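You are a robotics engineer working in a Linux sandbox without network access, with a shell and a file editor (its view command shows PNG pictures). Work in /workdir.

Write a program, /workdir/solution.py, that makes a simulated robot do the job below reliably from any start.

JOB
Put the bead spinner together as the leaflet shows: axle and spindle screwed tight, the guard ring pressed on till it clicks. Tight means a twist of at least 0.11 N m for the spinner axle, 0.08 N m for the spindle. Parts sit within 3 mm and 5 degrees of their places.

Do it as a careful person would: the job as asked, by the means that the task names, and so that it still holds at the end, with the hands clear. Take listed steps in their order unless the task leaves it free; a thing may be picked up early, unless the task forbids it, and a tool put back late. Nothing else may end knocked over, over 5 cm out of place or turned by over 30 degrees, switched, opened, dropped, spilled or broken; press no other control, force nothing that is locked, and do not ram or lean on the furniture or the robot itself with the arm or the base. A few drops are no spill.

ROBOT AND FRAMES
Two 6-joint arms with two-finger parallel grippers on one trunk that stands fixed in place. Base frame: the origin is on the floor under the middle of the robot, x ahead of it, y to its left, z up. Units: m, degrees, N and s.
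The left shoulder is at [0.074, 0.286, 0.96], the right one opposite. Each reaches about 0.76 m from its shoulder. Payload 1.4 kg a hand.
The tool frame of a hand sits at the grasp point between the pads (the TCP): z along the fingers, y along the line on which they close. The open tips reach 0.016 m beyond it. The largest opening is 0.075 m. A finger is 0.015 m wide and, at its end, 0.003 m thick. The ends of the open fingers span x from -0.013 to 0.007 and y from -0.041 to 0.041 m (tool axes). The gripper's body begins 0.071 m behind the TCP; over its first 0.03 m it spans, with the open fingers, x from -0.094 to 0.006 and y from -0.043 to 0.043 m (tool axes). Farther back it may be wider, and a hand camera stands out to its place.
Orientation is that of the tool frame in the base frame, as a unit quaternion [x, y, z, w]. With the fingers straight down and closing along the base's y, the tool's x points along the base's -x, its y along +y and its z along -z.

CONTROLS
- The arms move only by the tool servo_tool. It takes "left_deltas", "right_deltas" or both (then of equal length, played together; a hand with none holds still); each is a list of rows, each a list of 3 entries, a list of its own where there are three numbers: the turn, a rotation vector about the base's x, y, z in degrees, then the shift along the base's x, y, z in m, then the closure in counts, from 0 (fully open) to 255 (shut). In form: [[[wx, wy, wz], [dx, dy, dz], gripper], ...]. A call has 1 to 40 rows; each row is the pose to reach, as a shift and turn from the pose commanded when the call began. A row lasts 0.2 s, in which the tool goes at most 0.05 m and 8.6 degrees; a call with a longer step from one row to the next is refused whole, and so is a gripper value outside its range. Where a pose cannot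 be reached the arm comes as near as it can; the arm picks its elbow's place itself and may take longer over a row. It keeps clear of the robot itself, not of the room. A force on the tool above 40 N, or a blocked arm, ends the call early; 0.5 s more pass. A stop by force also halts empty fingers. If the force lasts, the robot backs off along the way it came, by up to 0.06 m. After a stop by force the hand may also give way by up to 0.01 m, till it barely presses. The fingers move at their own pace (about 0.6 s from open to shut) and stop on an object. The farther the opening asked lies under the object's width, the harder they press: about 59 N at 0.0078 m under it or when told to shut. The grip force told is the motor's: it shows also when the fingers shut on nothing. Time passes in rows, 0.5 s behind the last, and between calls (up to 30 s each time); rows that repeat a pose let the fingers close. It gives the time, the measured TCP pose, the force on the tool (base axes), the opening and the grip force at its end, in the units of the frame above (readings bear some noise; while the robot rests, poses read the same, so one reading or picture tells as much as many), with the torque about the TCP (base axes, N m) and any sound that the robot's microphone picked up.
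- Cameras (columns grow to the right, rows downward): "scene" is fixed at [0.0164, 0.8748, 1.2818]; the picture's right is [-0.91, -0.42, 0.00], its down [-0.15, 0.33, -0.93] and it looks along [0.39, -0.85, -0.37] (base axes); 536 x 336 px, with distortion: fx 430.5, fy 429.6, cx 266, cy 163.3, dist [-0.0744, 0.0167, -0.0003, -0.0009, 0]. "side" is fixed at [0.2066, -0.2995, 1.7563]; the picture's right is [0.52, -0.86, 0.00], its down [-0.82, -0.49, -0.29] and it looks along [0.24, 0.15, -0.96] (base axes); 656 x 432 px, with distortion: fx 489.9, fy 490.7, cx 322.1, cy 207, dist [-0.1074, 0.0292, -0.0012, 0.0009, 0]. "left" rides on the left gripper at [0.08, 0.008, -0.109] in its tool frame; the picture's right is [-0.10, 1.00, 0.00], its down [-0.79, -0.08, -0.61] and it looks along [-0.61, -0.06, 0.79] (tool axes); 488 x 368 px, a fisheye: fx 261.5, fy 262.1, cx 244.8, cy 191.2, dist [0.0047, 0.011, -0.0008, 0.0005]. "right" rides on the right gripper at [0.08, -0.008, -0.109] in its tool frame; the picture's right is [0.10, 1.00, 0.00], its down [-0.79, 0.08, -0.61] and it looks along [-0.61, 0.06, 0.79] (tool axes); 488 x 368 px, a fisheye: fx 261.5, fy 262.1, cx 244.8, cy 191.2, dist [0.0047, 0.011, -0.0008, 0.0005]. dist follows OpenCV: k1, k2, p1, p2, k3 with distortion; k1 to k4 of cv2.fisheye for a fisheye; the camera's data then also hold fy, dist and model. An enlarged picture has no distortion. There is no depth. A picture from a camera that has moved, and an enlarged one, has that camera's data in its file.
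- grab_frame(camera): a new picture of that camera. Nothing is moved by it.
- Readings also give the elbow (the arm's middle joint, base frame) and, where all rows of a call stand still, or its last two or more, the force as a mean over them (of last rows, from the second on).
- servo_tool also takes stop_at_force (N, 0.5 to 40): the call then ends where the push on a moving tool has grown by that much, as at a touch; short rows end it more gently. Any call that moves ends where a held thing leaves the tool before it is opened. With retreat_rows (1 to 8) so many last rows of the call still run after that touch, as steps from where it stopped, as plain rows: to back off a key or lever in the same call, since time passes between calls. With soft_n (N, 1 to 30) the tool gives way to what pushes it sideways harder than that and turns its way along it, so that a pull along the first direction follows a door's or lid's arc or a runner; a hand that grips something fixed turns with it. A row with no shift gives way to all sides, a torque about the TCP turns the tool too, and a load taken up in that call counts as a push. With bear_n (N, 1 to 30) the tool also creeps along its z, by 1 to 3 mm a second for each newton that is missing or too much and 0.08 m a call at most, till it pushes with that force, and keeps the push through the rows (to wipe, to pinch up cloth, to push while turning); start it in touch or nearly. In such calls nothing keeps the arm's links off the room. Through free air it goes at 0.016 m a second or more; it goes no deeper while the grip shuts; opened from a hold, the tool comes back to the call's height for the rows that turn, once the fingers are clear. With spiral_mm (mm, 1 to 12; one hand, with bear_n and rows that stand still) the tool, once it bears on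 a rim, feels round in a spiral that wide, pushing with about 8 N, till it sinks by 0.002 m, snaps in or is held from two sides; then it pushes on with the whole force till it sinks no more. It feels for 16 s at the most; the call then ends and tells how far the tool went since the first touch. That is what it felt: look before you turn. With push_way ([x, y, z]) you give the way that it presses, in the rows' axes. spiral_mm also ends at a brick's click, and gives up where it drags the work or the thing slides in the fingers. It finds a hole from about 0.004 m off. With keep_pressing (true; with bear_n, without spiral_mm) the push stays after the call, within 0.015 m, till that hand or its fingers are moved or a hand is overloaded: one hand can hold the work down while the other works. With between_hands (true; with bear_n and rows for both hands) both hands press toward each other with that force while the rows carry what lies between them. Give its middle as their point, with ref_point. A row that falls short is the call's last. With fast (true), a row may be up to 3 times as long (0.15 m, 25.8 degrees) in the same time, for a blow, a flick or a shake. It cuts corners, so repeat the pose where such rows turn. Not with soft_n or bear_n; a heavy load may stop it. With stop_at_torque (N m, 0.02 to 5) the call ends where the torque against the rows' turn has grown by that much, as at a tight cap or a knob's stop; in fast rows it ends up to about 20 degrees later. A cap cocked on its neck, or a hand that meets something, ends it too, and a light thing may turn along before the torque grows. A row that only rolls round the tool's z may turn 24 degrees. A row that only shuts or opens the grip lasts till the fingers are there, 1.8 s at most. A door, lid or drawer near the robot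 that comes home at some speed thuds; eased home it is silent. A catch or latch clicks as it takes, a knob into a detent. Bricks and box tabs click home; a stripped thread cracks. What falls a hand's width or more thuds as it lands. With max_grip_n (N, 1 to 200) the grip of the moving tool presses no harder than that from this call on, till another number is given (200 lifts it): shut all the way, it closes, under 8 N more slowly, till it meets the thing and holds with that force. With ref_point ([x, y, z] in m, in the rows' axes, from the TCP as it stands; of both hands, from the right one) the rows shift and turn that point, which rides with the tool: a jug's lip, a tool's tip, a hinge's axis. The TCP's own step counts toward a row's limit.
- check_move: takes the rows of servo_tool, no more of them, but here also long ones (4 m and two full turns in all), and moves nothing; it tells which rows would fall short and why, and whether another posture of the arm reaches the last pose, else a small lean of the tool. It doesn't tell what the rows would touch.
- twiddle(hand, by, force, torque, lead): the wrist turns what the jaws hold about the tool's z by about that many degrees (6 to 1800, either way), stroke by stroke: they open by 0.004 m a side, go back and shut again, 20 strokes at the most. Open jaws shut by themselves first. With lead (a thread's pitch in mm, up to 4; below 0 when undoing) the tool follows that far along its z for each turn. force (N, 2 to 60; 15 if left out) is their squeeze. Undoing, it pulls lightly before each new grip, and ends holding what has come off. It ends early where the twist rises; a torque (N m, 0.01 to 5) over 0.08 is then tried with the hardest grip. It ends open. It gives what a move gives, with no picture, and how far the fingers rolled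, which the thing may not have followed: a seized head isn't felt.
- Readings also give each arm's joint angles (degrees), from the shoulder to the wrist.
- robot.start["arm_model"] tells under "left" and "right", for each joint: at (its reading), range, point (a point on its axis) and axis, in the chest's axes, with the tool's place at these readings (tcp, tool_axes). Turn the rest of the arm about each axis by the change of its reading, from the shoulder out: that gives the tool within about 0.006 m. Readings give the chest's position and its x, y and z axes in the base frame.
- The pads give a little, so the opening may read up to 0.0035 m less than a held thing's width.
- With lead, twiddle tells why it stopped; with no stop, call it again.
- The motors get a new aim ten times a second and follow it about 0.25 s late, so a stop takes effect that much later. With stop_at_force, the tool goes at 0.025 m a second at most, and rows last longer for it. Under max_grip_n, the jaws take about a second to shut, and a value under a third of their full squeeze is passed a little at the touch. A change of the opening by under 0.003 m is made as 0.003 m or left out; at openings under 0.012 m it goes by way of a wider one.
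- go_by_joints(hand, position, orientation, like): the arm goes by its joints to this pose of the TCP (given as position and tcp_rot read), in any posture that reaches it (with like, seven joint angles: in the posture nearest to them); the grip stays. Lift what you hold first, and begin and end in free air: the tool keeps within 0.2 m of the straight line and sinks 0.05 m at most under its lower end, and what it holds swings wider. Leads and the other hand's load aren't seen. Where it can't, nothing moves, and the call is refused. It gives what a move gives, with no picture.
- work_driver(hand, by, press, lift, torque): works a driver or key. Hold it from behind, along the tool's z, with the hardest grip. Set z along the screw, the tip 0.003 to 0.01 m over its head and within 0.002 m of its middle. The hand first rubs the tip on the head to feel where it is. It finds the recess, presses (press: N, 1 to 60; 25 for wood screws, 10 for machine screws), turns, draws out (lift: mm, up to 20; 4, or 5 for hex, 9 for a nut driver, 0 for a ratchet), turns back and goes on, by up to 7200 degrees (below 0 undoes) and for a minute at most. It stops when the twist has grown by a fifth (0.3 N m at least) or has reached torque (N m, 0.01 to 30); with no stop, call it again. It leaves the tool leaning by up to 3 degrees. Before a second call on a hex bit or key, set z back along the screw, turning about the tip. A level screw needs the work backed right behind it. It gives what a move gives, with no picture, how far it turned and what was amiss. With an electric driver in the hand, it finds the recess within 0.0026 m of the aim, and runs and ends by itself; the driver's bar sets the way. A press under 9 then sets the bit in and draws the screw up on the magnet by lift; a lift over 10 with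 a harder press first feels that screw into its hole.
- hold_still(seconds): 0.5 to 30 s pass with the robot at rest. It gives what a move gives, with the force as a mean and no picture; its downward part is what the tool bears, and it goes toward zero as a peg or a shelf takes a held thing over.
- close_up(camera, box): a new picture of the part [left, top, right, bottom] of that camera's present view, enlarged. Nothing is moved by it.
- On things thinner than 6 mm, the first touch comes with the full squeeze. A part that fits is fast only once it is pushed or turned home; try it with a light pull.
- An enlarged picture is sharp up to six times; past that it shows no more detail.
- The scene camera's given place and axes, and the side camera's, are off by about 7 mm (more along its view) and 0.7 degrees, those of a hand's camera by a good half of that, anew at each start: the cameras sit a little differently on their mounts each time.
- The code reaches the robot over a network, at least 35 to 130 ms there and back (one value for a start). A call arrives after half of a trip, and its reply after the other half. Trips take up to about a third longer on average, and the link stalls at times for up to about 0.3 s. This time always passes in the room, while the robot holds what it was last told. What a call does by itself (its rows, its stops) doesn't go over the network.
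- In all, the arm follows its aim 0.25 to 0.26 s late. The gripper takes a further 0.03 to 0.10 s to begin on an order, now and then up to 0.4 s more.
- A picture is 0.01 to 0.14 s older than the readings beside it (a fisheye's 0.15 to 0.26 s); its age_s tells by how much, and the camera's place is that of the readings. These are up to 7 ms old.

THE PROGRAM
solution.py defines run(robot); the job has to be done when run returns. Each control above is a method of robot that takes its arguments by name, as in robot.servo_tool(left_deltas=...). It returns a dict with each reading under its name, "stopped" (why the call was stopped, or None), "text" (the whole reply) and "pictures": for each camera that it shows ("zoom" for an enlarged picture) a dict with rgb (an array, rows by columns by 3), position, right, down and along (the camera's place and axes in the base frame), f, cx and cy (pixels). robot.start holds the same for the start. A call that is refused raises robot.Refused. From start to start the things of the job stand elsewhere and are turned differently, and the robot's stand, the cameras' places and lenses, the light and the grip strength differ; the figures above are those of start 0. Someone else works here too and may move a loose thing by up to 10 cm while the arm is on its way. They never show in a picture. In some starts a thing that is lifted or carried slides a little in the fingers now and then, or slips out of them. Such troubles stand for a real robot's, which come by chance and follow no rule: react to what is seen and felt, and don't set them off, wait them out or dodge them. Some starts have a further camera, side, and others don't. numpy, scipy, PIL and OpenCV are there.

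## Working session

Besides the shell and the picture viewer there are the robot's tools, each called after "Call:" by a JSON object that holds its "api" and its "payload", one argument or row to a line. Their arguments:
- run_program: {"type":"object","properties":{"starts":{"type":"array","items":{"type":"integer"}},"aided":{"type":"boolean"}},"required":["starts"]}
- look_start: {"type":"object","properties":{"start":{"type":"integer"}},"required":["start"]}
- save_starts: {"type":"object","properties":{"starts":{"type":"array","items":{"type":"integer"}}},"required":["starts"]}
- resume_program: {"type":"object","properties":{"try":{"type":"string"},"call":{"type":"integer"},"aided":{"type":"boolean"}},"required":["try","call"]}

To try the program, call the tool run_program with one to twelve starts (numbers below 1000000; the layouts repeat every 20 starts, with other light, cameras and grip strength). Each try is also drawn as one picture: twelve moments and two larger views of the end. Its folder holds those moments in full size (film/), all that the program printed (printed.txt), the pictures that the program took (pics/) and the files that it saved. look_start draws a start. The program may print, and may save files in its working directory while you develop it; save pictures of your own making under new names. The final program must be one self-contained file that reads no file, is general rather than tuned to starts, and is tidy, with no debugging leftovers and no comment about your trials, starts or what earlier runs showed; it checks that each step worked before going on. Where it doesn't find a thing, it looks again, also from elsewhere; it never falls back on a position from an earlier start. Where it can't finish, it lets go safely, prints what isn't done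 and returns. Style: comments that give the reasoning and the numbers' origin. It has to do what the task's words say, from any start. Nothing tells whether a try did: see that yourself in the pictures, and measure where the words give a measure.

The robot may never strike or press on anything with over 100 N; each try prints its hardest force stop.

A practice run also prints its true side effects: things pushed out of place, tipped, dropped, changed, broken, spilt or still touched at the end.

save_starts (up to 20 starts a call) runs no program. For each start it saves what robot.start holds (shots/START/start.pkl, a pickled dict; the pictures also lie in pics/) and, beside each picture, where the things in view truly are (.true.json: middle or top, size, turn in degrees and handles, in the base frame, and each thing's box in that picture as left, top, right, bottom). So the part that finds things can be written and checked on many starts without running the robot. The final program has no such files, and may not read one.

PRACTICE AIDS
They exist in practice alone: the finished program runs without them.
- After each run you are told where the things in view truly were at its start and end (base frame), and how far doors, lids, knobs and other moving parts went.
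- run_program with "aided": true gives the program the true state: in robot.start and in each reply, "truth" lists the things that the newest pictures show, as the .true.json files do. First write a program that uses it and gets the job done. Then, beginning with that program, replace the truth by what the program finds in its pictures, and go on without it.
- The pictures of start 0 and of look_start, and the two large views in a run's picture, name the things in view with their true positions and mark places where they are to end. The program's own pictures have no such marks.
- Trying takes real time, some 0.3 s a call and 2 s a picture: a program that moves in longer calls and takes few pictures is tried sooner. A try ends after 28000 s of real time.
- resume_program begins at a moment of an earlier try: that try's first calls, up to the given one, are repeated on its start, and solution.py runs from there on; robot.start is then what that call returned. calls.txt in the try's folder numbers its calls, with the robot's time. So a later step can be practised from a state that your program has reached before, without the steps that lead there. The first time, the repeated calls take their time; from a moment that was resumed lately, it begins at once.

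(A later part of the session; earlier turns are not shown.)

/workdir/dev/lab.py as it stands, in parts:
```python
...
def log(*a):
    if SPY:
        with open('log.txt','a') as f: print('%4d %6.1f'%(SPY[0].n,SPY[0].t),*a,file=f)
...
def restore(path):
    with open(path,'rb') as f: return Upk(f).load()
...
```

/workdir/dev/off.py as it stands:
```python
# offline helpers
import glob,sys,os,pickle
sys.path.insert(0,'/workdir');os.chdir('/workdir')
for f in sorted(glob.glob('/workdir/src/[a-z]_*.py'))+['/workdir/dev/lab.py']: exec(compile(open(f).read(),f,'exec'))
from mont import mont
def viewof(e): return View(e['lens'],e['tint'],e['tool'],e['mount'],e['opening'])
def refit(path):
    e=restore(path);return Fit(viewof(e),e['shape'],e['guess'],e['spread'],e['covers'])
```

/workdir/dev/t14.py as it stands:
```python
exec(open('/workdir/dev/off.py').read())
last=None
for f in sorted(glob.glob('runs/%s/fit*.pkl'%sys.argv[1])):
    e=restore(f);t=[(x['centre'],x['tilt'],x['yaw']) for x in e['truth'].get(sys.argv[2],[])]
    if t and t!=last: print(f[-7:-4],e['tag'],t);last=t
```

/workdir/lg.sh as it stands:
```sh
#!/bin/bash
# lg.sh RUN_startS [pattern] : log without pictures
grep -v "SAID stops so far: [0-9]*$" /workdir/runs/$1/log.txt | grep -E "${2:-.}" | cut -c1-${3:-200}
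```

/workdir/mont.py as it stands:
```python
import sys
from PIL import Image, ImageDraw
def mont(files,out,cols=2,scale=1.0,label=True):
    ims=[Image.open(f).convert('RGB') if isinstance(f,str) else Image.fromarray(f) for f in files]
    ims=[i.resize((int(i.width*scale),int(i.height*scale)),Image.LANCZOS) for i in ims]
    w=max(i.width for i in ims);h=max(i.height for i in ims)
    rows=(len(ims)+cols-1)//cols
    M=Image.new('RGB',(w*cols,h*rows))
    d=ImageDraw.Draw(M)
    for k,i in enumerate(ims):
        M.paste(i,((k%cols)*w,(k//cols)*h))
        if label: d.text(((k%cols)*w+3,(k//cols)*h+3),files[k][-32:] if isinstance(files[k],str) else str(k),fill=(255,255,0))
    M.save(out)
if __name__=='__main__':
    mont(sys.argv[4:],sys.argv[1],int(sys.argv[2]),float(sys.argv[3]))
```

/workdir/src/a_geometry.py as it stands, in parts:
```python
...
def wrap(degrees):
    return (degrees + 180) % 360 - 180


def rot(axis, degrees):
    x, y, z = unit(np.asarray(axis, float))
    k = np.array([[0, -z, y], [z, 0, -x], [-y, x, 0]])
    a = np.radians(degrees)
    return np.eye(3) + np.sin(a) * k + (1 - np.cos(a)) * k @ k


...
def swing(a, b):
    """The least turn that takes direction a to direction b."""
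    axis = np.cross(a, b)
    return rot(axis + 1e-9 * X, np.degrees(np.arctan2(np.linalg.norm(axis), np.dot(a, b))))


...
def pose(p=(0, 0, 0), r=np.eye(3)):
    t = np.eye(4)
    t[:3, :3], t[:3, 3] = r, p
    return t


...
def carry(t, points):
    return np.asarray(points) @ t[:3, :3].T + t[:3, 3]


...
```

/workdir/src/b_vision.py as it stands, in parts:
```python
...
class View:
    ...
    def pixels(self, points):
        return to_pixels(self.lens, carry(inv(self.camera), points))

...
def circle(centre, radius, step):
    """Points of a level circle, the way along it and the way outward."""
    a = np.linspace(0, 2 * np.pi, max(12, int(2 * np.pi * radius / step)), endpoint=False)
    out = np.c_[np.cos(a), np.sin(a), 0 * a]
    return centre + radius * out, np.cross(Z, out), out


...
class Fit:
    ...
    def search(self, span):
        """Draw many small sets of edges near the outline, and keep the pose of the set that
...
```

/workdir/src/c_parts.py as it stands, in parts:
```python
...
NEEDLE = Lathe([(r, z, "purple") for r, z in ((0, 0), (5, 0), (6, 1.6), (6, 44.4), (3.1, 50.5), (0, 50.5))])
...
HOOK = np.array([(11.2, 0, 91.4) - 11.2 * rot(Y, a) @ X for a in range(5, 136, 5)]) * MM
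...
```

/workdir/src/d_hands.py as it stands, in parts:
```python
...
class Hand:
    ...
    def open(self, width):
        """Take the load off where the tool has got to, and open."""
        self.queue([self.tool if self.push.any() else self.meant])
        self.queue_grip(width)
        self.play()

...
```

Call:
{"api": "run_program", "payload": {
  "starts": [12,6,1,2,3,4],
  "aided": true
}}

```text
start 12: the program ran to its end; ended at 1126 s after 565 calls; force stops 0; side effects: none; picture: runs/047_start12/film.png
truly, at the start (base frame, m): spinner foot middle [0.568, 0.029, 0.75], turned -93.0 degrees; ball bearing middle [0.514, -0.125, 0.768], turned 90.0 degrees; ball bearing middle [0.43, -0.124, 0.768], turned 90.0 degrees; spacer sleeve middle [0.472, -0.125, 0.773], turned 90.0 degrees; spinner bowl middle [0.461, 0.235, 0.77], turned -180.0 degrees; beading needle middle [0.601, -0.128, 0.796], turned 110.0 degrees; spinner axle middle [0.48, -0.21, 0.753], turned 72.0 degrees; guard ring middle [0.423, 0.091, 0.752], turned -77.0 degrees; spindle middle [0.413, -0.042, 0.75], turned -162.0 degrees; peg block middle [0.52, -0.125, 0.755], turned -90.0 degrees; brake cheek middle [0.458, -0.365, 0.774], turned -93.0 degrees; plain cheek middle [0.528, -0.365, 0.771], turned -86.0 degrees; brake cheek middle [0.458, -0.445, 0.774], turned -87.0 degrees; coil bridge middle [0.603, -0.325, 0.779], turned 3.0 degrees; plain cheek middle [0.528, -0.445, 0.771], turned -94.0 degrees
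truly, at the end (base frame, m): spinner foot middle [0.564, 0.04, 0.75], turned -97.0 degrees; ball bearing middle [0.567, 0.062, 0.8], turned 89.0 degrees; ball bearing middle [0.567, 0.062, 0.778], turned -112.0 degrees; spacer sleeve middle [0.567, 0.063, 0.789], turned 180.0 degrees; spinner bowl middle [0.567, 0.063, 0.803], turned 59.0 degrees; beading needle middle [0.563, -0.024, 0.797], turned -95.0 degrees; spinner axle middle [0.567, 0.063, 0.779], turned 167.0 degrees; guard ring middle [0.567, 0.063, 0.814], turned 142.0 degrees; spindle middle [0.567, 0.063, 0.858], turned 168.0 degrees; brake cheek middle [0.458, -0.445, 0.774], turned -87.0 degrees; brake cheek middle [0.458, -0.365, 0.774], turned -93.0 degrees; seed bead dish middle [0.433, -0.57, 0.753], turned 90.0 degrees; plain cheek middle [0.528, -0.445, 0.771], turned -94.0 degrees; plain cheek middle [0.528, -0.365, 0.771], turned -86.0 degrees; coil bridge middle [0.603, -0.435, 0.779], turned -3.0 degrees; coil bridge middle [0.603, -0.325, 0.779], turned 3.0 degrees

start 6: the program ran to its end; ended at 1128 s after 518 calls; force stops 0; side effects: none; picture: runs/047_start6/film.png
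truly, at the start (base frame, m): spinner foot middle [0.404, -0.105, 0.75], turned -87.0 degrees; ball bearing middle [0.363, -0.273, 0.768], turned 89.0 degrees; ball bearing middle [0.279, -0.271, 0.768], turned 89.0 degrees; spacer sleeve middle [0.321, -0.272, 0.773], turned 89.0 degrees; spinner bowl middle [0.357, 0.07, 0.77], turned 99.0 degrees; beading needle middle [0.45, -0.276, 0.796], turned 109.0 degrees; spinner axle middle [0.283, -0.22, 0.75], turned 40.0 degrees; guard ring middle [0.268, -0.085, 0.752], turned 91.0 degrees; spindle middle [0.418, -0.387, 0.75], turned -169.0 degrees; peg block middle [0.369, -0.273, 0.755], turned -91.0 degrees; brake cheek middle [0.308, -0.515, 0.774], turned -93.0 degrees; plain cheek middle [0.378, -0.515, 0.771], turned -86.0 degrees; coil bridge middle [0.453, -0.475, 0.779], turned 3.0 degrees; brake cheek middle [0.308, -0.595, 0.774], turned -87.0 degrees; leaflet middle [0.598, -0.137, 0.873], turned -89.0 degrees; plain cheek middle [0.378, -0.595, 0.771], turned -94.0 degrees
truly, at the end (base frame, m): spinner foot middle [0.399, -0.101, 0.75], turned -90.0 degrees; ball bearing middle [0.399, -0.077, 0.8], turned 70.0 degrees; ball bearing middle [0.399, -0.077, 0.778], turned 162.0 degrees; spacer sleeve middle [0.399, -0.077, 0.789], turned -18.0 degrees; spinner bowl middle [0.399, -0.078, 0.803], turned -36.0 degrees; beading needle middle [0.405, -0.164, 0.797], turned -91.0 degrees; spinner axle middle [0.399, -0.078, 0.779], turned 38.0 degrees; guard ring middle [0.399, -0.078, 0.814], turned -75.0 degrees; spindle middle [0.399, -0.078, 0.858], turned 101.0 degrees; brake cheek middle [0.308, -0.515, 0.774], turned -93.0 degrees; plain cheek middle [0.378, -0.515, 0.771], turned -86.0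 degrees; brake cheek middle [0.308, -0.595, 0.774], turned -87.0 degrees; peg block middle [0.368, -0.272, 0.755], turned -91.0 degrees; coil bridge middle [0.453, -0.475, 0.779], turned 3.0 degrees; plain cheek middle [0.378, -0.595, 0.771], turned -94.0 degrees; coil bridge middle [0.453, -0.585, 0.779], turned -3.0 degrees

start 1: the program ran to its end; ended at 1174 s after 552 calls; force stops 0; side effects: none; picture: runs/047_start1/film.png
truly, at the start (base frame, m): spinner foot middle [0.51, -0.037, 0.75], turned -86.0 degrees; ball bearing middle [0.461, -0.223, 0.768], turned 81.0 degrees; ball bearing middle [0.378, -0.21, 0.768], turned 81.0 degrees; spacer sleeve middle [0.419, -0.216, 0.773], turned 81.0 degrees; spinner bowl middle [0.519, 0.178, 0.77], turned 93.0 degrees; beading needle middle [0.547, -0.238, 0.796], turned 101.0 degrees; spinner axle middle [0.395, 0.003, 0.753], turned 45.0 degrees; guard ring middle [0.392, 0.118, 0.752], turned 91.0 degrees; spindle middle [0.367, -0.086, 0.75], turned -90.0 degrees; brake cheek middle [0.408, -0.495, 0.774], turned -87.0 degrees; brake cheek middle [0.408, -0.415, 0.774], turned -93.0 degrees; seed bead dish middle [0.383, -0.62, 0.753], turned 90.0 degrees; plain cheek middle [0.478, -0.495, 0.771], turned -94.0 degrees; plain cheek middle [0.478, -0.415, 0.771], turned -86.0 degrees; coil bridge middle [0.553, -0.485, 0.779], turned -3.0 degrees; coil bridge middle [0.553, -0.375, 0.779], turned 3.0 degrees
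truly, at the end (base frame, m): spinner foot middle [0.499, -0.034, 0.75], turned -92.0 degrees; ball bearing middle [0.5, -0.011, 0.8], turned 176.0 degrees; ball bearing middle [0.5, -0.011, 0.778], turned 5.0 degrees; spacer sleeve middle [0.5, -0.011, 0.789], turned -175.0 degrees; spinner bowl middle [0.5, -0.011, 0.803], turned 86.0 degrees; beading needle middle [0.504, -0.096, 0.797], turned -92.0 degrees; spinner axle middle [0.5, -0.011, 0.779], turned 159.0 degrees; guard ring middle [0.5, -0.011, 0.814], turned 43.0 degrees; spindle middle [0.5, -0.011, 0.858], turned 171.0 degrees; brake cheek middle [0.408, -0.415, 0.774], turned -93.0 degrees; brake cheek middle [0.408, -0.495, 0.774], turned -87.0 degrees; plain cheek middle [0.478, -0.415, 0.771], turned -86.0 degrees; plain cheek middle [0.478, -0.495, 0.771], turned -94.0 degrees; seed bead dish middle [0.383, -0.62, 0.753], turned 90.0 degrees; peg block middle [0.466, -0.224, 0.755], turned -98.0 degrees; coil bridge middle [0.553, -0.375, 0.779], turned 3.0 degrees

start 2: the program ran to its end; ended at 1234 s after 587 calls; force stops 0; side effects: none; picture: runs/047_start2/film.png
truly, at the start (base frame, m): spinner foot middle [0.369, -0.037, 0.75], turned -72.0 degrees; ball bearing middle [0.358, -0.206, 0.768], turned 94.0 degrees; ball bearing middle [0.274, -0.211, 0.768], turned 94.0 degrees; spacer sleeve middle [0.316, -0.209, 0.773], turned 94.0 degrees; spinner bowl middle [0.431, 0.178, 0.77], turned 86.0 degrees; beading needle middle [0.445, -0.203, 0.796], turned 114.0 degrees; spinner axle middle [0.324, -0.274, 0.753], turned 11.0 degrees; guard ring middle [0.287, 0.155, 0.752], turned 90.0 degrees; spindle middle [0.237, -0.042, 0.75], turned 90.0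 degrees; peg block middle [0.364, -0.206, 0.755], turned -86.0 degrees; brake cheek middle [0.308, -0.415, 0.774], turned -93.0 degrees; coil bridge middle [0.453, -0.375, 0.779], turned 3.0 degrees; plain cheek middle [0.378, -0.415, 0.771], turned -86.0 degrees; brake cheek middle [0.308, -0.495, 0.774], turned -87.0 degrees; plain cheek middle [0.378, -0.495, 0.771], turned -94.0 degrees; coil bridge middle [0.453, -0.485, 0.779], turned -3.0 degrees
truly, at the end (base frame, m): spinner foot middle [0.364, -0.035, 0.75], turned -75.0 degrees; ball bearing middle [0.358, -0.012, 0.8], turned 67.0 degrees; ball bearing middle [0.358, -0.012, 0.778], turned 112.0 degrees; spacer sleeve middle [0.358, -0.013, 0.789], turned 69.0 degrees; spinner bowl middle [0.359, -0.013, 0.803], turned -91.0 degrees; beading needle middle [0.387, -0.094, 0.797], turned -75.0 degrees; spinner axle middle [0.359, -0.013, 0.779], turned 125.0 degrees; guard ring middle [0.359, -0.013, 0.814], turned -49.0 degrees; spindle middle [0.359, -0.013, 0.858], turned 52.0 degrees; brake cheek middle [0.308, -0.415, 0.774], turned -93.0 degrees; brake cheek middle [0.308, -0.495, 0.774], turned -87.0 degrees; plain cheek middle [0.378, -0.415, 0.771], turned -86.0 degrees; plain cheek middle [0.378, -0.495, 0.771], turned -94.0 degrees; coil bridge middle [0.453, -0.375, 0.779], turned 3.0 degrees; seed bead dish middle [0.283, -0.62, 0.753], turned 90.0 degrees; coil bridge middle [0.453, -0.485, 0.779], turned -3.0 degrees

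start 3: the program ran to its end; ended at 1172 s after 575 calls; force stops 0; side effects: none; picture: runs/047_start3/film.png
truly, at the start (base frame, m): spinner foot middle [0.446, -0.145, 0.75], turned -85.0 degrees; ball bearing middle [0.412, -0.28, 0.768], turned 90.0 degrees; ball bearing middle [0.328, -0.28, 0.768], turned 90.0 degrees; spacer sleeve middle [0.37, -0.28, 0.773], turned 90.0 degrees; spinner bowl middle [0.483, 0.038, 0.77], turned 89.0 degrees; beading needle middle [0.499, -0.282, 0.796], turned 110.0 degrees; spinner axle middle [0.291, -0.169, 0.753], turned -137.0 degrees; guard ring middle [0.339, 0.061, 0.752], turned 100.0 degrees; spindle middle [0.367, -0.385, 0.75], turned -109.0 degrees; brake cheek middle [0.358, -0.515, 0.774], turned -93.0 degrees; peg block middle [0.418, -0.28, 0.755], turned -90.0 degrees; plain cheek middle [0.428, -0.515, 0.771], turned -86.0 degrees; coil bridge middle [0.503, -0.475, 0.779], turned 3.0 degrees; brake cheek middle [0.358, -0.595, 0.774], turned -87.0 degrees; plain cheek middle [0.428, -0.595, 0.771], turned -94.0 degrees; coil bridge middle [0.503, -0.585, 0.779], turned -3.0 degrees
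truly, at the end (base frame, m): spinner foot middle [0.442, -0.14, 0.75], turned -90.0 degrees; ball bearing middle [0.443, -0.117, 0.8], turned -143.0 degrees; ball bearing middle [0.443, -0.117, 0.778], turned 11.0 degrees; spacer sleeve middle [0.443, -0.117, 0.789], turned 146.0 degrees; spinner bowl middle [0.443, -0.117, 0.803], turned 13.0 degrees; beading needle middle [0.449, -0.203, 0.797], turned -90.0 degrees; spinner axle middle [0.442, -0.117, 0.779], turned 160.0 degrees; guard ring middle [0.443, -0.117, 0.814], turned -42.0 degrees; spindle middle [0.443, -0.117, 0.858], turned 91.0 degrees; brake cheek middle [0.358, -0.515, 0.774], turned -93.0 degrees; brake cheek middle [0.358, -0.595, 0.774], turned -87.0 degrees; plain cheek middle [0.428, -0.515, 0.771], turned -86.0 degrees; peg block middle [0.407, -0.273, 0.755], turned -86.0 degrees; plain cheek middle [0.428, -0.595, 0.771], turned -94.0 degrees; coil bridge middle [0.503, -0.475, 0.779], turned 3.0 degrees; coil bridge middle [0.503, -0.585, 0.779], turned -3.0 degrees

start 4: the program ran to its end; ended at 758 s after 366 calls; force stops 0; side effects: none; picture: runs/047_start4/film.png
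truly, at the start (base frame, m): spinner foot middle [0.536, -0.102, 0.75], turned -92.0 degrees; ball bearing middle [0.512, -0.23, 0.768], turned 90.0 degrees; ball bearing middle [0.428, -0.23, 0.768], turned 90.0 degrees; spacer sleeve middle [0.47, -0.23, 0.773], turned 90.0 degrees; spinner bowl middle [0.567, 0.113, 0.77], turned 92.0 degrees; beading needle middle [0.599, -0.232, 0.796], turned 110.0 degrees; spinner axle middle [0.484, -0.325, 0.753], turned -15.0 degrees; guard ring middle [0.441, 0.07, 0.752], turned 86.0 degrees; spindle middle [0.388, -0.294, 0.75], turned 162.0 degrees; peg block middle [0.518, -0.23, 0.755], turned -90.0 degrees; brake cheek middle [0.458, -0.465, 0.774], turned -93.0 degrees; plain cheek middle [0.528, -0.465, 0.771], turned -86.0 degrees; brake cheek middle [0.458, -0.545, 0.774], turned -87.0 degrees; coil bridge middle [0.603, -0.425, 0.779], turned 3.0 degrees; plain cheek middle [0.528, -0.545, 0.771], turned -94.0 degrees
truly, at the end (base frame, m): spinner foot middle [0.529, -0.1, 0.75], turned -97.0 degrees; ball bearing middle [0.532, -0.078, 0.801], turned 122.0 degrees; ball bearing middle [0.532, -0.078, 0.778], turned 133.0 degrees; spacer sleeve middle [0.532, -0.078, 0.789], turned 172.0 degrees; spinner bowl middle [0.567, 0.113, 0.77], turned 92.0 degrees; beading needle middle [0.598, -0.233, 0.796], turned 110.0 degrees; spinner axle middle [0.532, -0.078, 0.779], turned 171.0 degrees; guard ring middle [0.441, 0.07, 0.752], turned 86.0 degrees; spindle middle [0.392, -0.282, 0.75], turned 112.0 degrees; brake cheek middle [0.458, -0.465, 0.774], turned -93.0 degrees; brake cheek middle [0.458, -0.545, 0.774], turned -87.0 degrees; plain cheek middle [0.528, -0.465, 0.771], turned -86.0 degrees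; plain cheek middle [0.528, -0.545, 0.771], turned -94.0 degrees; seed bead dish middle [0.433, -0.67, 0.753], turned 90.0 degrees; peg block middle [0.517, -0.23, 0.755], turned -90.0 degrees; coil bridge middle [0.603, -0.425, 0.779], turned 3.0 degrees
Trouble: the fingers missed the spindle
Trouble: the fingers missed the spindle
Trouble: the fingers missed the spindle
Trouble: the fingers missed the spindle
Trouble: the fingers missed the spindle
Trouble: the fingers missed the spindle
FAILED lay the spindle ready
```

```bash
cd /workdir; ./lg.sh 047_start4 . 200 | awk '/STEP 5/{f=1} f' | head -40
```

```text
 214  432.6 STEP 5 lay the spindle ready
 216  437.1 INSPECTED spindle [ 397.5 -297.7  749.9] 162 96 T:pindle [0.388, -0.292] y105 t97 z0.731
 220  444.8   o063 r SPINDLE 0.89/164 s2.0 [ 1.2  2.2 -5.4 -0.   0.9  0.4]
 222  446.4   o064 r SPINDLE 0.90/185 s0.5 [ 0.4 -0.3 -0.6  0.2  0.4  0. ]
 225  450.3 AT spindle right hd -17 lean 3 room 47 miss [-0.  -0.2 -0.1]
 226  451.6 shut right 0.0227
 226  451.6 TROUBLE the fingers missed the spindle [('lay_spindle_ready', 1785), ('lay_ready', 1516), ('lay_anew', 1556), ('take', 1467)]
 231  462.7   o065 l sight 0.97/151 s1.5 [-2.6 -4.5  0.3  0.3  0.   0.3]
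 233  466.3   o066 l sight 0.97/111 s1.7 [ 1.8 -1.3 -1.1  0.2 -0.2 -0.1]
 235  468.7   o067 l sight 0.84/98 s1.1 [ 0.2  0.5 -0.1 -0.2  0.2 -0.3]
 238  476.9   o068 r sight 0.83/135 s1.7 [ 2.1  2.5 -0.4 -0.1 -0.1  0.1]
 240  480.2   o069 r sight 0.78/134 s1.8 [ 1.1  0.7 -0.5  0.3  0.3  0.2]
 242  483.9   o070 r sight 0.93/43 s1.8 [ 0.9  0.9 -1.5  0.4  0.1  0.1]
 242  483.9 FOUND foot [ 541.3 -104.7] -97 rack [ 527.6 -233.4] bowl (579, 110, 769, 0, 0) d ring (452, 66, 752, 0, 0) pindle (401, -295, 749, 165, 96) needle (615, -234, 769, 0, 0)
 244  498.0 INSPECTED spindle [ 400.6 -296.6  749.9] 163 96 T:pindle [0.389, -0.291] y106 t97 z0.731
 248  506.1   o071 r SPINDLE 0.94/162 s1.7 [-0.8  1.9 -4.7 -0.   0.5  0.3]
 251  508.6   o072 r SPINDLE 0.87/185 s0.4 [-0.   0.1  0.3 -0.3 -1.   0. ]
 253  511.6 AT spindle right hd -16 lean 3 room 47 miss [-0.5  0.4  0.7]
 254  513.0 shut right 0.0224
 254  513.0 TROUBLE the fingers missed the spindle [('lay_spindle_ready', 1785), ('lay_ready', 1516), ('lay_anew', 1556), ('take', 1467)]
 259  524.5   o073 l sight 0.86/181 s0.7 [-0.6 -0.4 -0.  -0.1 -0.  -0.4]
 261  527.9   o074 l sight 0.99/137 s1.6 [-0.6  0.2  0.5  0.   0.1 -0.2]
 263  530.3   o075 l sight 0.86/129 s1.0 [ 0.4 -0.  -0.6 -0.3 -0.2  0. ]
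 266  538.6   o076 r sight 0.73/129 s2.0 [ 2.5  2.3 -0.8  0.2  0.1  0.4]
 268  543.6   o077 r sight 0.90/145 s1.0 [-0.5 -0.7 -0.1  0.2 -0.1 -0.1]
 270  546.0   o078 r sight 0.81/102 s1.2 [-0.5 -0.8 -0.1  0.2 -0.  -0.2]
 270  546.0 FOUND foot [ 541.6 -104.1] -98 rack [ 529.9 -234. ] bowl (583, 110, 769, 0, 0) d ring (454, 68, 752, 0, 0) pindle (399, -293, 749, 167, 96) needle (614, -233, 769, 0, 0)
 272  560.1 INSPECTED spindle [ 401.8 -294.2  749.9] 165 96 T:pindle [0.389, -0.289] y107 t97 z0.731
 276  567.3   o079 r SPINDLE 0.90/164 s2.6 [ 1.   1.7 -7.2 -0.1  0.6  0.3]
 278  568.9   o080 r SPINDLE 0.89/185 s0.2 [ 0.2 -0.7 -0.   0.4  0.3 -0.1]
 281  572.8 AT spindle right hd -14 lean 3 room 46 miss [ 0.9 -0.4 -1.3]
 282  574.2 shut right 0.0227
 282  574.2 TROUBLE the fingers missed the spindle [('lay_spindle_ready', 1785), ('lay_ready', 1516), ('lay_anew', 1556), ('take', 1467)]
 287  585.5   o081 l sight 0.86/181 s0.6 [-0.7 -1.9  0.1  0.   0.1  0.2]
 289  589.0   o082 l sight 0.98/127 s1.7 [-1.   0.9  0.6 -0.2  0.1 -0.5]
 291  591.3   o083 l sight 0.75/109 s1.4 [ 0.4  0.2 -0.3 -0.3  0.1 -0.1]
 294  600.8   o084 r sight 1.00/62 s1.1 [ 1.2  1.3 -0.5  0.  -0.   0.2]
 296  604.2   o085 r sight 0.81/142 s1.6 [ 0.8  0.1 -0.3  0.4  0.3  0.2]
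 298  606.6   o086 r sight 0.86/88 s1.1 [-0.1 -0.3 -0.2  0.2  0.2 -0.1]
 298  606.6 FOUND foot [ 541.9 -104. ] -98 rack [ 530.5 -233.9] bowl (582, 110, 769, 0, 0) d ring (454, 68, 752, 0, 0) pindle (401, -292, 749, 168, 96) needle (614, -233, 769, 0, 0)
```

```bash
cd /workdir; cat > sm.py <<'E'
import sys,re,glob
for d in sorted(sum([glob.glob('/workdir/runs/%s*/log.txt'%a) for a in sys.argv[1:]],[])):
    L=open(d).read().split('\n');out=[];step=None;cur=[];pecks=0;tw=[]
    def flush():
        global cur,pecks,tw
        if step is not None and (cur or pecks or tw): out.append('%s:%s%s%s'%(step,'p%d'%pecks if pecks else '',' tw'+'/'.join(tw[:1]+tw[1:][-2:]) if tw else '',''.join(' '+c for c in cur)))
        cur=[];pecks=0;tw=[]
    last=''
    for l in L:
        m=re.search(r'STEP (\d)',l)
        if m: flush();step=m.group(1)
        if ' press 1.5' in l: pecks+=1
        if 'twist 4' in l: tw.append(l.split()[4])
        if ' push [' in l: last=re.search(r'push \[([^\]]*)\]',l).group(1).split()[-1]
        if 'snap' in l: cur.append('snap>'+last)
        elif 'SAID' in l: cur.append('<<'+l.split('SAID')[1][:60]+'>>')
        if 'TROUBLE' in l: cur.append('!!'+l.split('TROUBLE')[1].split('[')[0][:50])
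        if 'MOVE' in l: cur.append('m')
        if 'FOUND' in l and step!='0': cur.append('survey')
    flush();print(d.split('/')[-2],L[-2].split()[1] if len(L)>1 else '',' | '.join(out)[:900])
E
python sm.py 047; python dev/t14.py 047_start3 "peg block"
```

```text
047_start1 1168.5 1:p2 tw0.02/0.18/0.36 | 2:p2 | 3:p2 | 4:p2 | 6:p2 | 7:p1 snap>-16. | 8:p3 tw0.02/0.12/0.18 | 9:p2 m m m m m
047_start12 1117.7 1:p4 tw0.02/0.2/0.35 | 2:p2 | 3:p2 | 4:p1 | 6:p2 | 7:p1 snap>-14. | 8:p1 tw0.03/0.12/0.16 | 9:p4 m m m m
047_start2 1228.8 1:p3 tw0.02/0.17/0.38 | 2:p3 | 3:p2 | 4:p1 | 6:p2 | 7:p1 snap>-16. | 8:p1 tw0.02/0.03/0.15 | 9:p2 m m m m m
047_start3 1166.4 1:p2 tw0.02/0.17/0.5 | 2:p2 | 3:p3 | 4:p1 | 6:p2 | 7:p1 snap>-18. | 8:p2 tw0.02/0.12/0.17 | 9:p4 m m m
047_start4 754.5 1:p2 tw-0.01/0.31 | 2:p2 | 3:p2 | 4:p1 | 5: !! the fingers missed the spindle  survey !! the fingers missed the spindle  survey !! the fingers missed the spindle  survey !! the fingers missed the spindle  survey !! the fingers missed the spindle  survey !! the fingers missed the spindle 
047_start6 1122.8 1:p2 tw0.04/0.26 | 2:p2 | 3:p2 | 4:p1 | 6:p2 | 7:p1 snap>-16. | 8:p1 tw0.01/0.11/0.19 | 9:p3 m m
000 l sight [([0.418, -0.28, 0.755], 0, -90.0)]
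047 r SLEEVE [([0.417, -0.28, 0.755], 0, -90.0)]
059 r BEARING [([0.416, -0.28, 0.755], 0, -90.0)]
116 r NEEDLE [([0.411, -0.276, 0.755], 0, -88.0)]
119 r NEEDLE [([0.408, -0.273, 0.755], 0, -86.0)]
122 r sight [([0.407, -0.273, 0.755], 0, -86.0)]
```

```bash
cd /workdir; for s in 1 2 12 3; do echo == $s; ./lg.sh 047_start$s "HOOK|MOVE|AT needle" 130 | cut -c12-; done
```

```text
== 1
 HOOK 4.8 world 4.8 T:needle [0.546, -0.238] y101 t0 z0.744 T:r foot [0.5, -0.034] y-92 t0 z0.74
 MOVE right lean 57 (3, True, np.float64(11.52090061225714))
 AT needle right hd 29 lean 57 room 55 miss [-0.2  0.6  0.2]
 HOOK -83.1 world -175.2 T:needle [0.491, -0.098] y95 t0 z0.745 T:r foot [0.5, -0.034] y-92 t0 z0.74
 MOVE right lean 55 (19, True, 13)
 AT needle right hd 97 lean 54 room 32 miss [0.1 0.3 1.2]
 HOOK -143.3 world 124.7 T:needle [0.493, -0.091] y35 t0 z0.745 T:r foot [0.499, -0.034] y-92 t0 z0.74
 MOVE right lean 45 (20, True, 14)
 AT needle right hd 107 lean 44 room 22 miss [ 0.1 -0.  -0.3]
 HOOK 158.6 world 66.6 T:needle [0.5, -0.091] y-26 t0 z0.745 T:r foot [0.499, -0.034] y-92 t0 z0.74
 MOVE right lean 55 (20, True, np.float64(13.137562323594157))
 AT needle right hd 107 lean 54 room 15 miss [-0.4  0.1 -0.8]
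 HOOK 86.0 world -6.0 T:needle [0.504, -0.098] y-96 t0 z0.745 T:r foot [0.499, -0.034] y-92 t0 z0.74
 MOVE right lean 55 (18, True, np.float64(18.39622604839486))
 AT needle right hd 87 lean 54 room 35 miss [ 0.8 -0.2  1.2]
 HOOK 90.4 world -1.6 T:needle [0.504, -0.096] y-92 t0 z0.745 T:r foot [0.499, -0.034] y-92 t0 z0.74
== 2
 HOOK -84.7 world -84.7 T:needle [0.445, -0.203] y114 t0 z0.744 T:r foot [0.364, -0.035] y-76 t0 z0.74
 MOVE right lean 55 (34, True, np.float64(15.474221601532342))
 AT needle right hd -19 lean 55 room 36 miss [1.  0.1 0.7]
 HOOK 4.7 world -71.6 T:needle [0.382, -0.103] y-158 t0 z0.745 T:r foot [0.364, -0.035] y-76 t0 z0.74
 MOVE right lean 15 (19, True, 3)
 AT needle right hd 113 lean 15 room 35 miss [ 0.3 -0.3  1.1]
 HOOK -152.2 world 131.5 T:needle [0.375, -0.091] y42 t0 z0.745 T:r foot [0.364, -0.035] y-76 t0 z0.74
 MOVE right lean 45 (19, True, 15)
 AT needle right hd 113 lean 44 room 19 miss [-0.3 -0.1 -0.1]
 HOOK 167.6 world 91.3 T:needle [0.381, -0.089] y1 t0 z0.745 T:r foot [0.364, -0.035] y-75 t0 z0.74
 MOVE right lean 45 (19, True, 14)
 AT needle right hd 113 lean 44 room 19 miss [-0.3 -0.7 -0.1]
 HOOK 117.2 world 40.9 T:needle [0.385, -0.091] y-49 t0 z0.745 T:r foot [0.364, -0.035] y-75 t0 z0.74
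 MOVE right lean 55 (18, True, np.float64(15.282724339941444))
 AT needle right hd 103 lean 54 room 27 miss [-0.4 -0.3 -0.4]
 HOOK 90.9 world 14.6 T:needle [0.387, -0.094] y-75 t0 z0.745 T:r foot [0.364, -0.035] y-75 t0 z0.74
== 12
 HOOK 2.3 world 2.3 T:needle [0.6, -0.127] y109 t0 z0.744 T:r foot [0.564, 0.04] y-97 t0 z0.74
 MOVE right lean 55 (4, True, np.float64(12.766948885514275))
 AT needle right hd 39 lean 55 room 65 miss [0.9 0.1 1.4]
 HOOK -73.6 world -170.8 T:needle [0.549, -0.024] y99 t0 z0.745 T:r foot [0.564, 0.04] y-97 t0 z0.74
 MOVE right lean 57 (12, True, 18)
 AT needle right hd 22 lean 56 room 59 miss [ 0.3 -0.6 -0.7]
 HOOK -13.1 world -110.4 T:needle [0.554, -0.029] y161 t0 z0.745 T:r foot [0.564, 0.04] y-97 t0 z0.74
 MOVE right lean 45 (16, True, 19)
 AT needle right hd 62 lean 44 room 61 miss [-0.1 -0.   1.5]
 HOOK 16.3 world -81.0 T:needle [0.557, -0.03] y-169 t0 z0.745 T:r foot [0.564, 0.04] y-97 t0 z0.74
 MOVE right lean 57 (12, True, np.float64(19.37434610818959))
 AT needle right hd 22 lean 56 room 59 miss [ 0.2 -0.3 -0.5]
 HOOK 91.4 world -5.9 T:needle [0.563, -0.024] y-95 t0 z0.745 T:r foot [0.564, 0.04] y-97 t0 z0.74
== 3
 HOOK 95.1 world 95.1 T:needle [0.498, -0.283] y110 t0 z0.744 T:r foot [0.442, -0.14] y-90 t0 z0.74
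 MOVE right lean 45 (7, False, 33)
 AT needle right hd 69 lean 45 room 43 miss [-0.3 -0.1  1.1]
 HOOK 122.3 world 122.3 T:needle [0.495, -0.266] y33 t0 z0.744 T:r foot [0.442, -0.14] y-90 t0 z0.74
 MOVE right lean 15 (11, False, 0)
 AT needle right hd 109 lean 15 room 10 miss [-0.3 -0.9  0.4]
 HOOK 13.1 world 13.1 T:needle [0.502, -0.266] y-77 t0 z0.744 T:r foot [0.442, -0.14] y-90 t0 z0.74
 MOVE right lean 55 (7, True, np.float64(14.688473478932575))
 AT needle right hd 69 lean 55 room 33 miss [-0.1  0.5  0.8]
 HOOK 91.7 world 1.5 T:needle [0.449, -0.203] y-90 t0 z0.745 T:r foot [0.442, -0.14] y-90 t0 z0.74
```

```bash
cd /workdir; for s in 1 2 12 3 6; do grep -B1 "HOOK" runs/047_start$s/log.txt | grep NEEDLE | awk -v s=$s '{printf "%s:%s ",s,$3}'; done; echo; cat > dev/t22.py <<'E'
exec(open('/workdir/dev/off.py').read())
import re
def cases(pattern):
    for d in sorted(glob.glob('runs/%s/log.txt'%pattern)):
        L=open(d).read().split('\n')
        for i,l in enumerate(L):
            if ' HOOK ' in l and 'T:needle' in l:
                k=re.search(r' o(\d+) . NEEDLE',L[i-1]).group(1);yaw=float(re.search(r'T:needle \S+ \S+ y(\S+) t(\d+)',l).group(1))
                yield d[:-7]+'fit%s.pkl'%k,yaw+90,float(l.split()[5]),'z0.745' in l.split('T:r')[0]
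if __name__=='__main__':
  ims=[]
  for f,true,got,infoot in cases('047*'):
    if abs(wrap(true-got))>8:
        e=restore(f);v=viewof(e);im=e['lens']['rgb'].copy();print(f,true,got,im.shape)
        for a,c in ((true,(0,255,0)),(got,(255,0,0))):
            P=pose(e['pose'][:3,3],swing(Z,e['pose'][:3,2])@rot(Z,a))
            for u in v.pixels(carry(P,HOOK[[8,16,26]])): cv2.circle(im,tuple(np.int32(u)),7,c,1)
        ims.append(im)
  cv2.imwrite('v/h.png',np.vstack([np.hstack(ims[:2]),np.hstack(ims[2:4])])[...,::-1])
E
python dev/t22.py
```

```text
1:o111 1:o122 1:o126 1:o130 1:o134 1:o138 2:o111 2:o122 2:o126 2:o130 2:o134 2:o138 12:o109 12:o124 12:o128 12:o132 12:o136 3:o113 3:o116 3:o119 3:o134 6:o109 6:o112 6:o125 
runs/047_start1/fit111.pkl 191.0 4.8 (488, 488, 3)
runs/047_start12/fit109.pkl 199.0 2.3 (488, 488, 3)
runs/047_start2/fit111.pkl 204.0 -84.7 (488, 488, 3)
runs/047_start3/fit113.pkl 200.0 95.1 (488, 488, 3)
```

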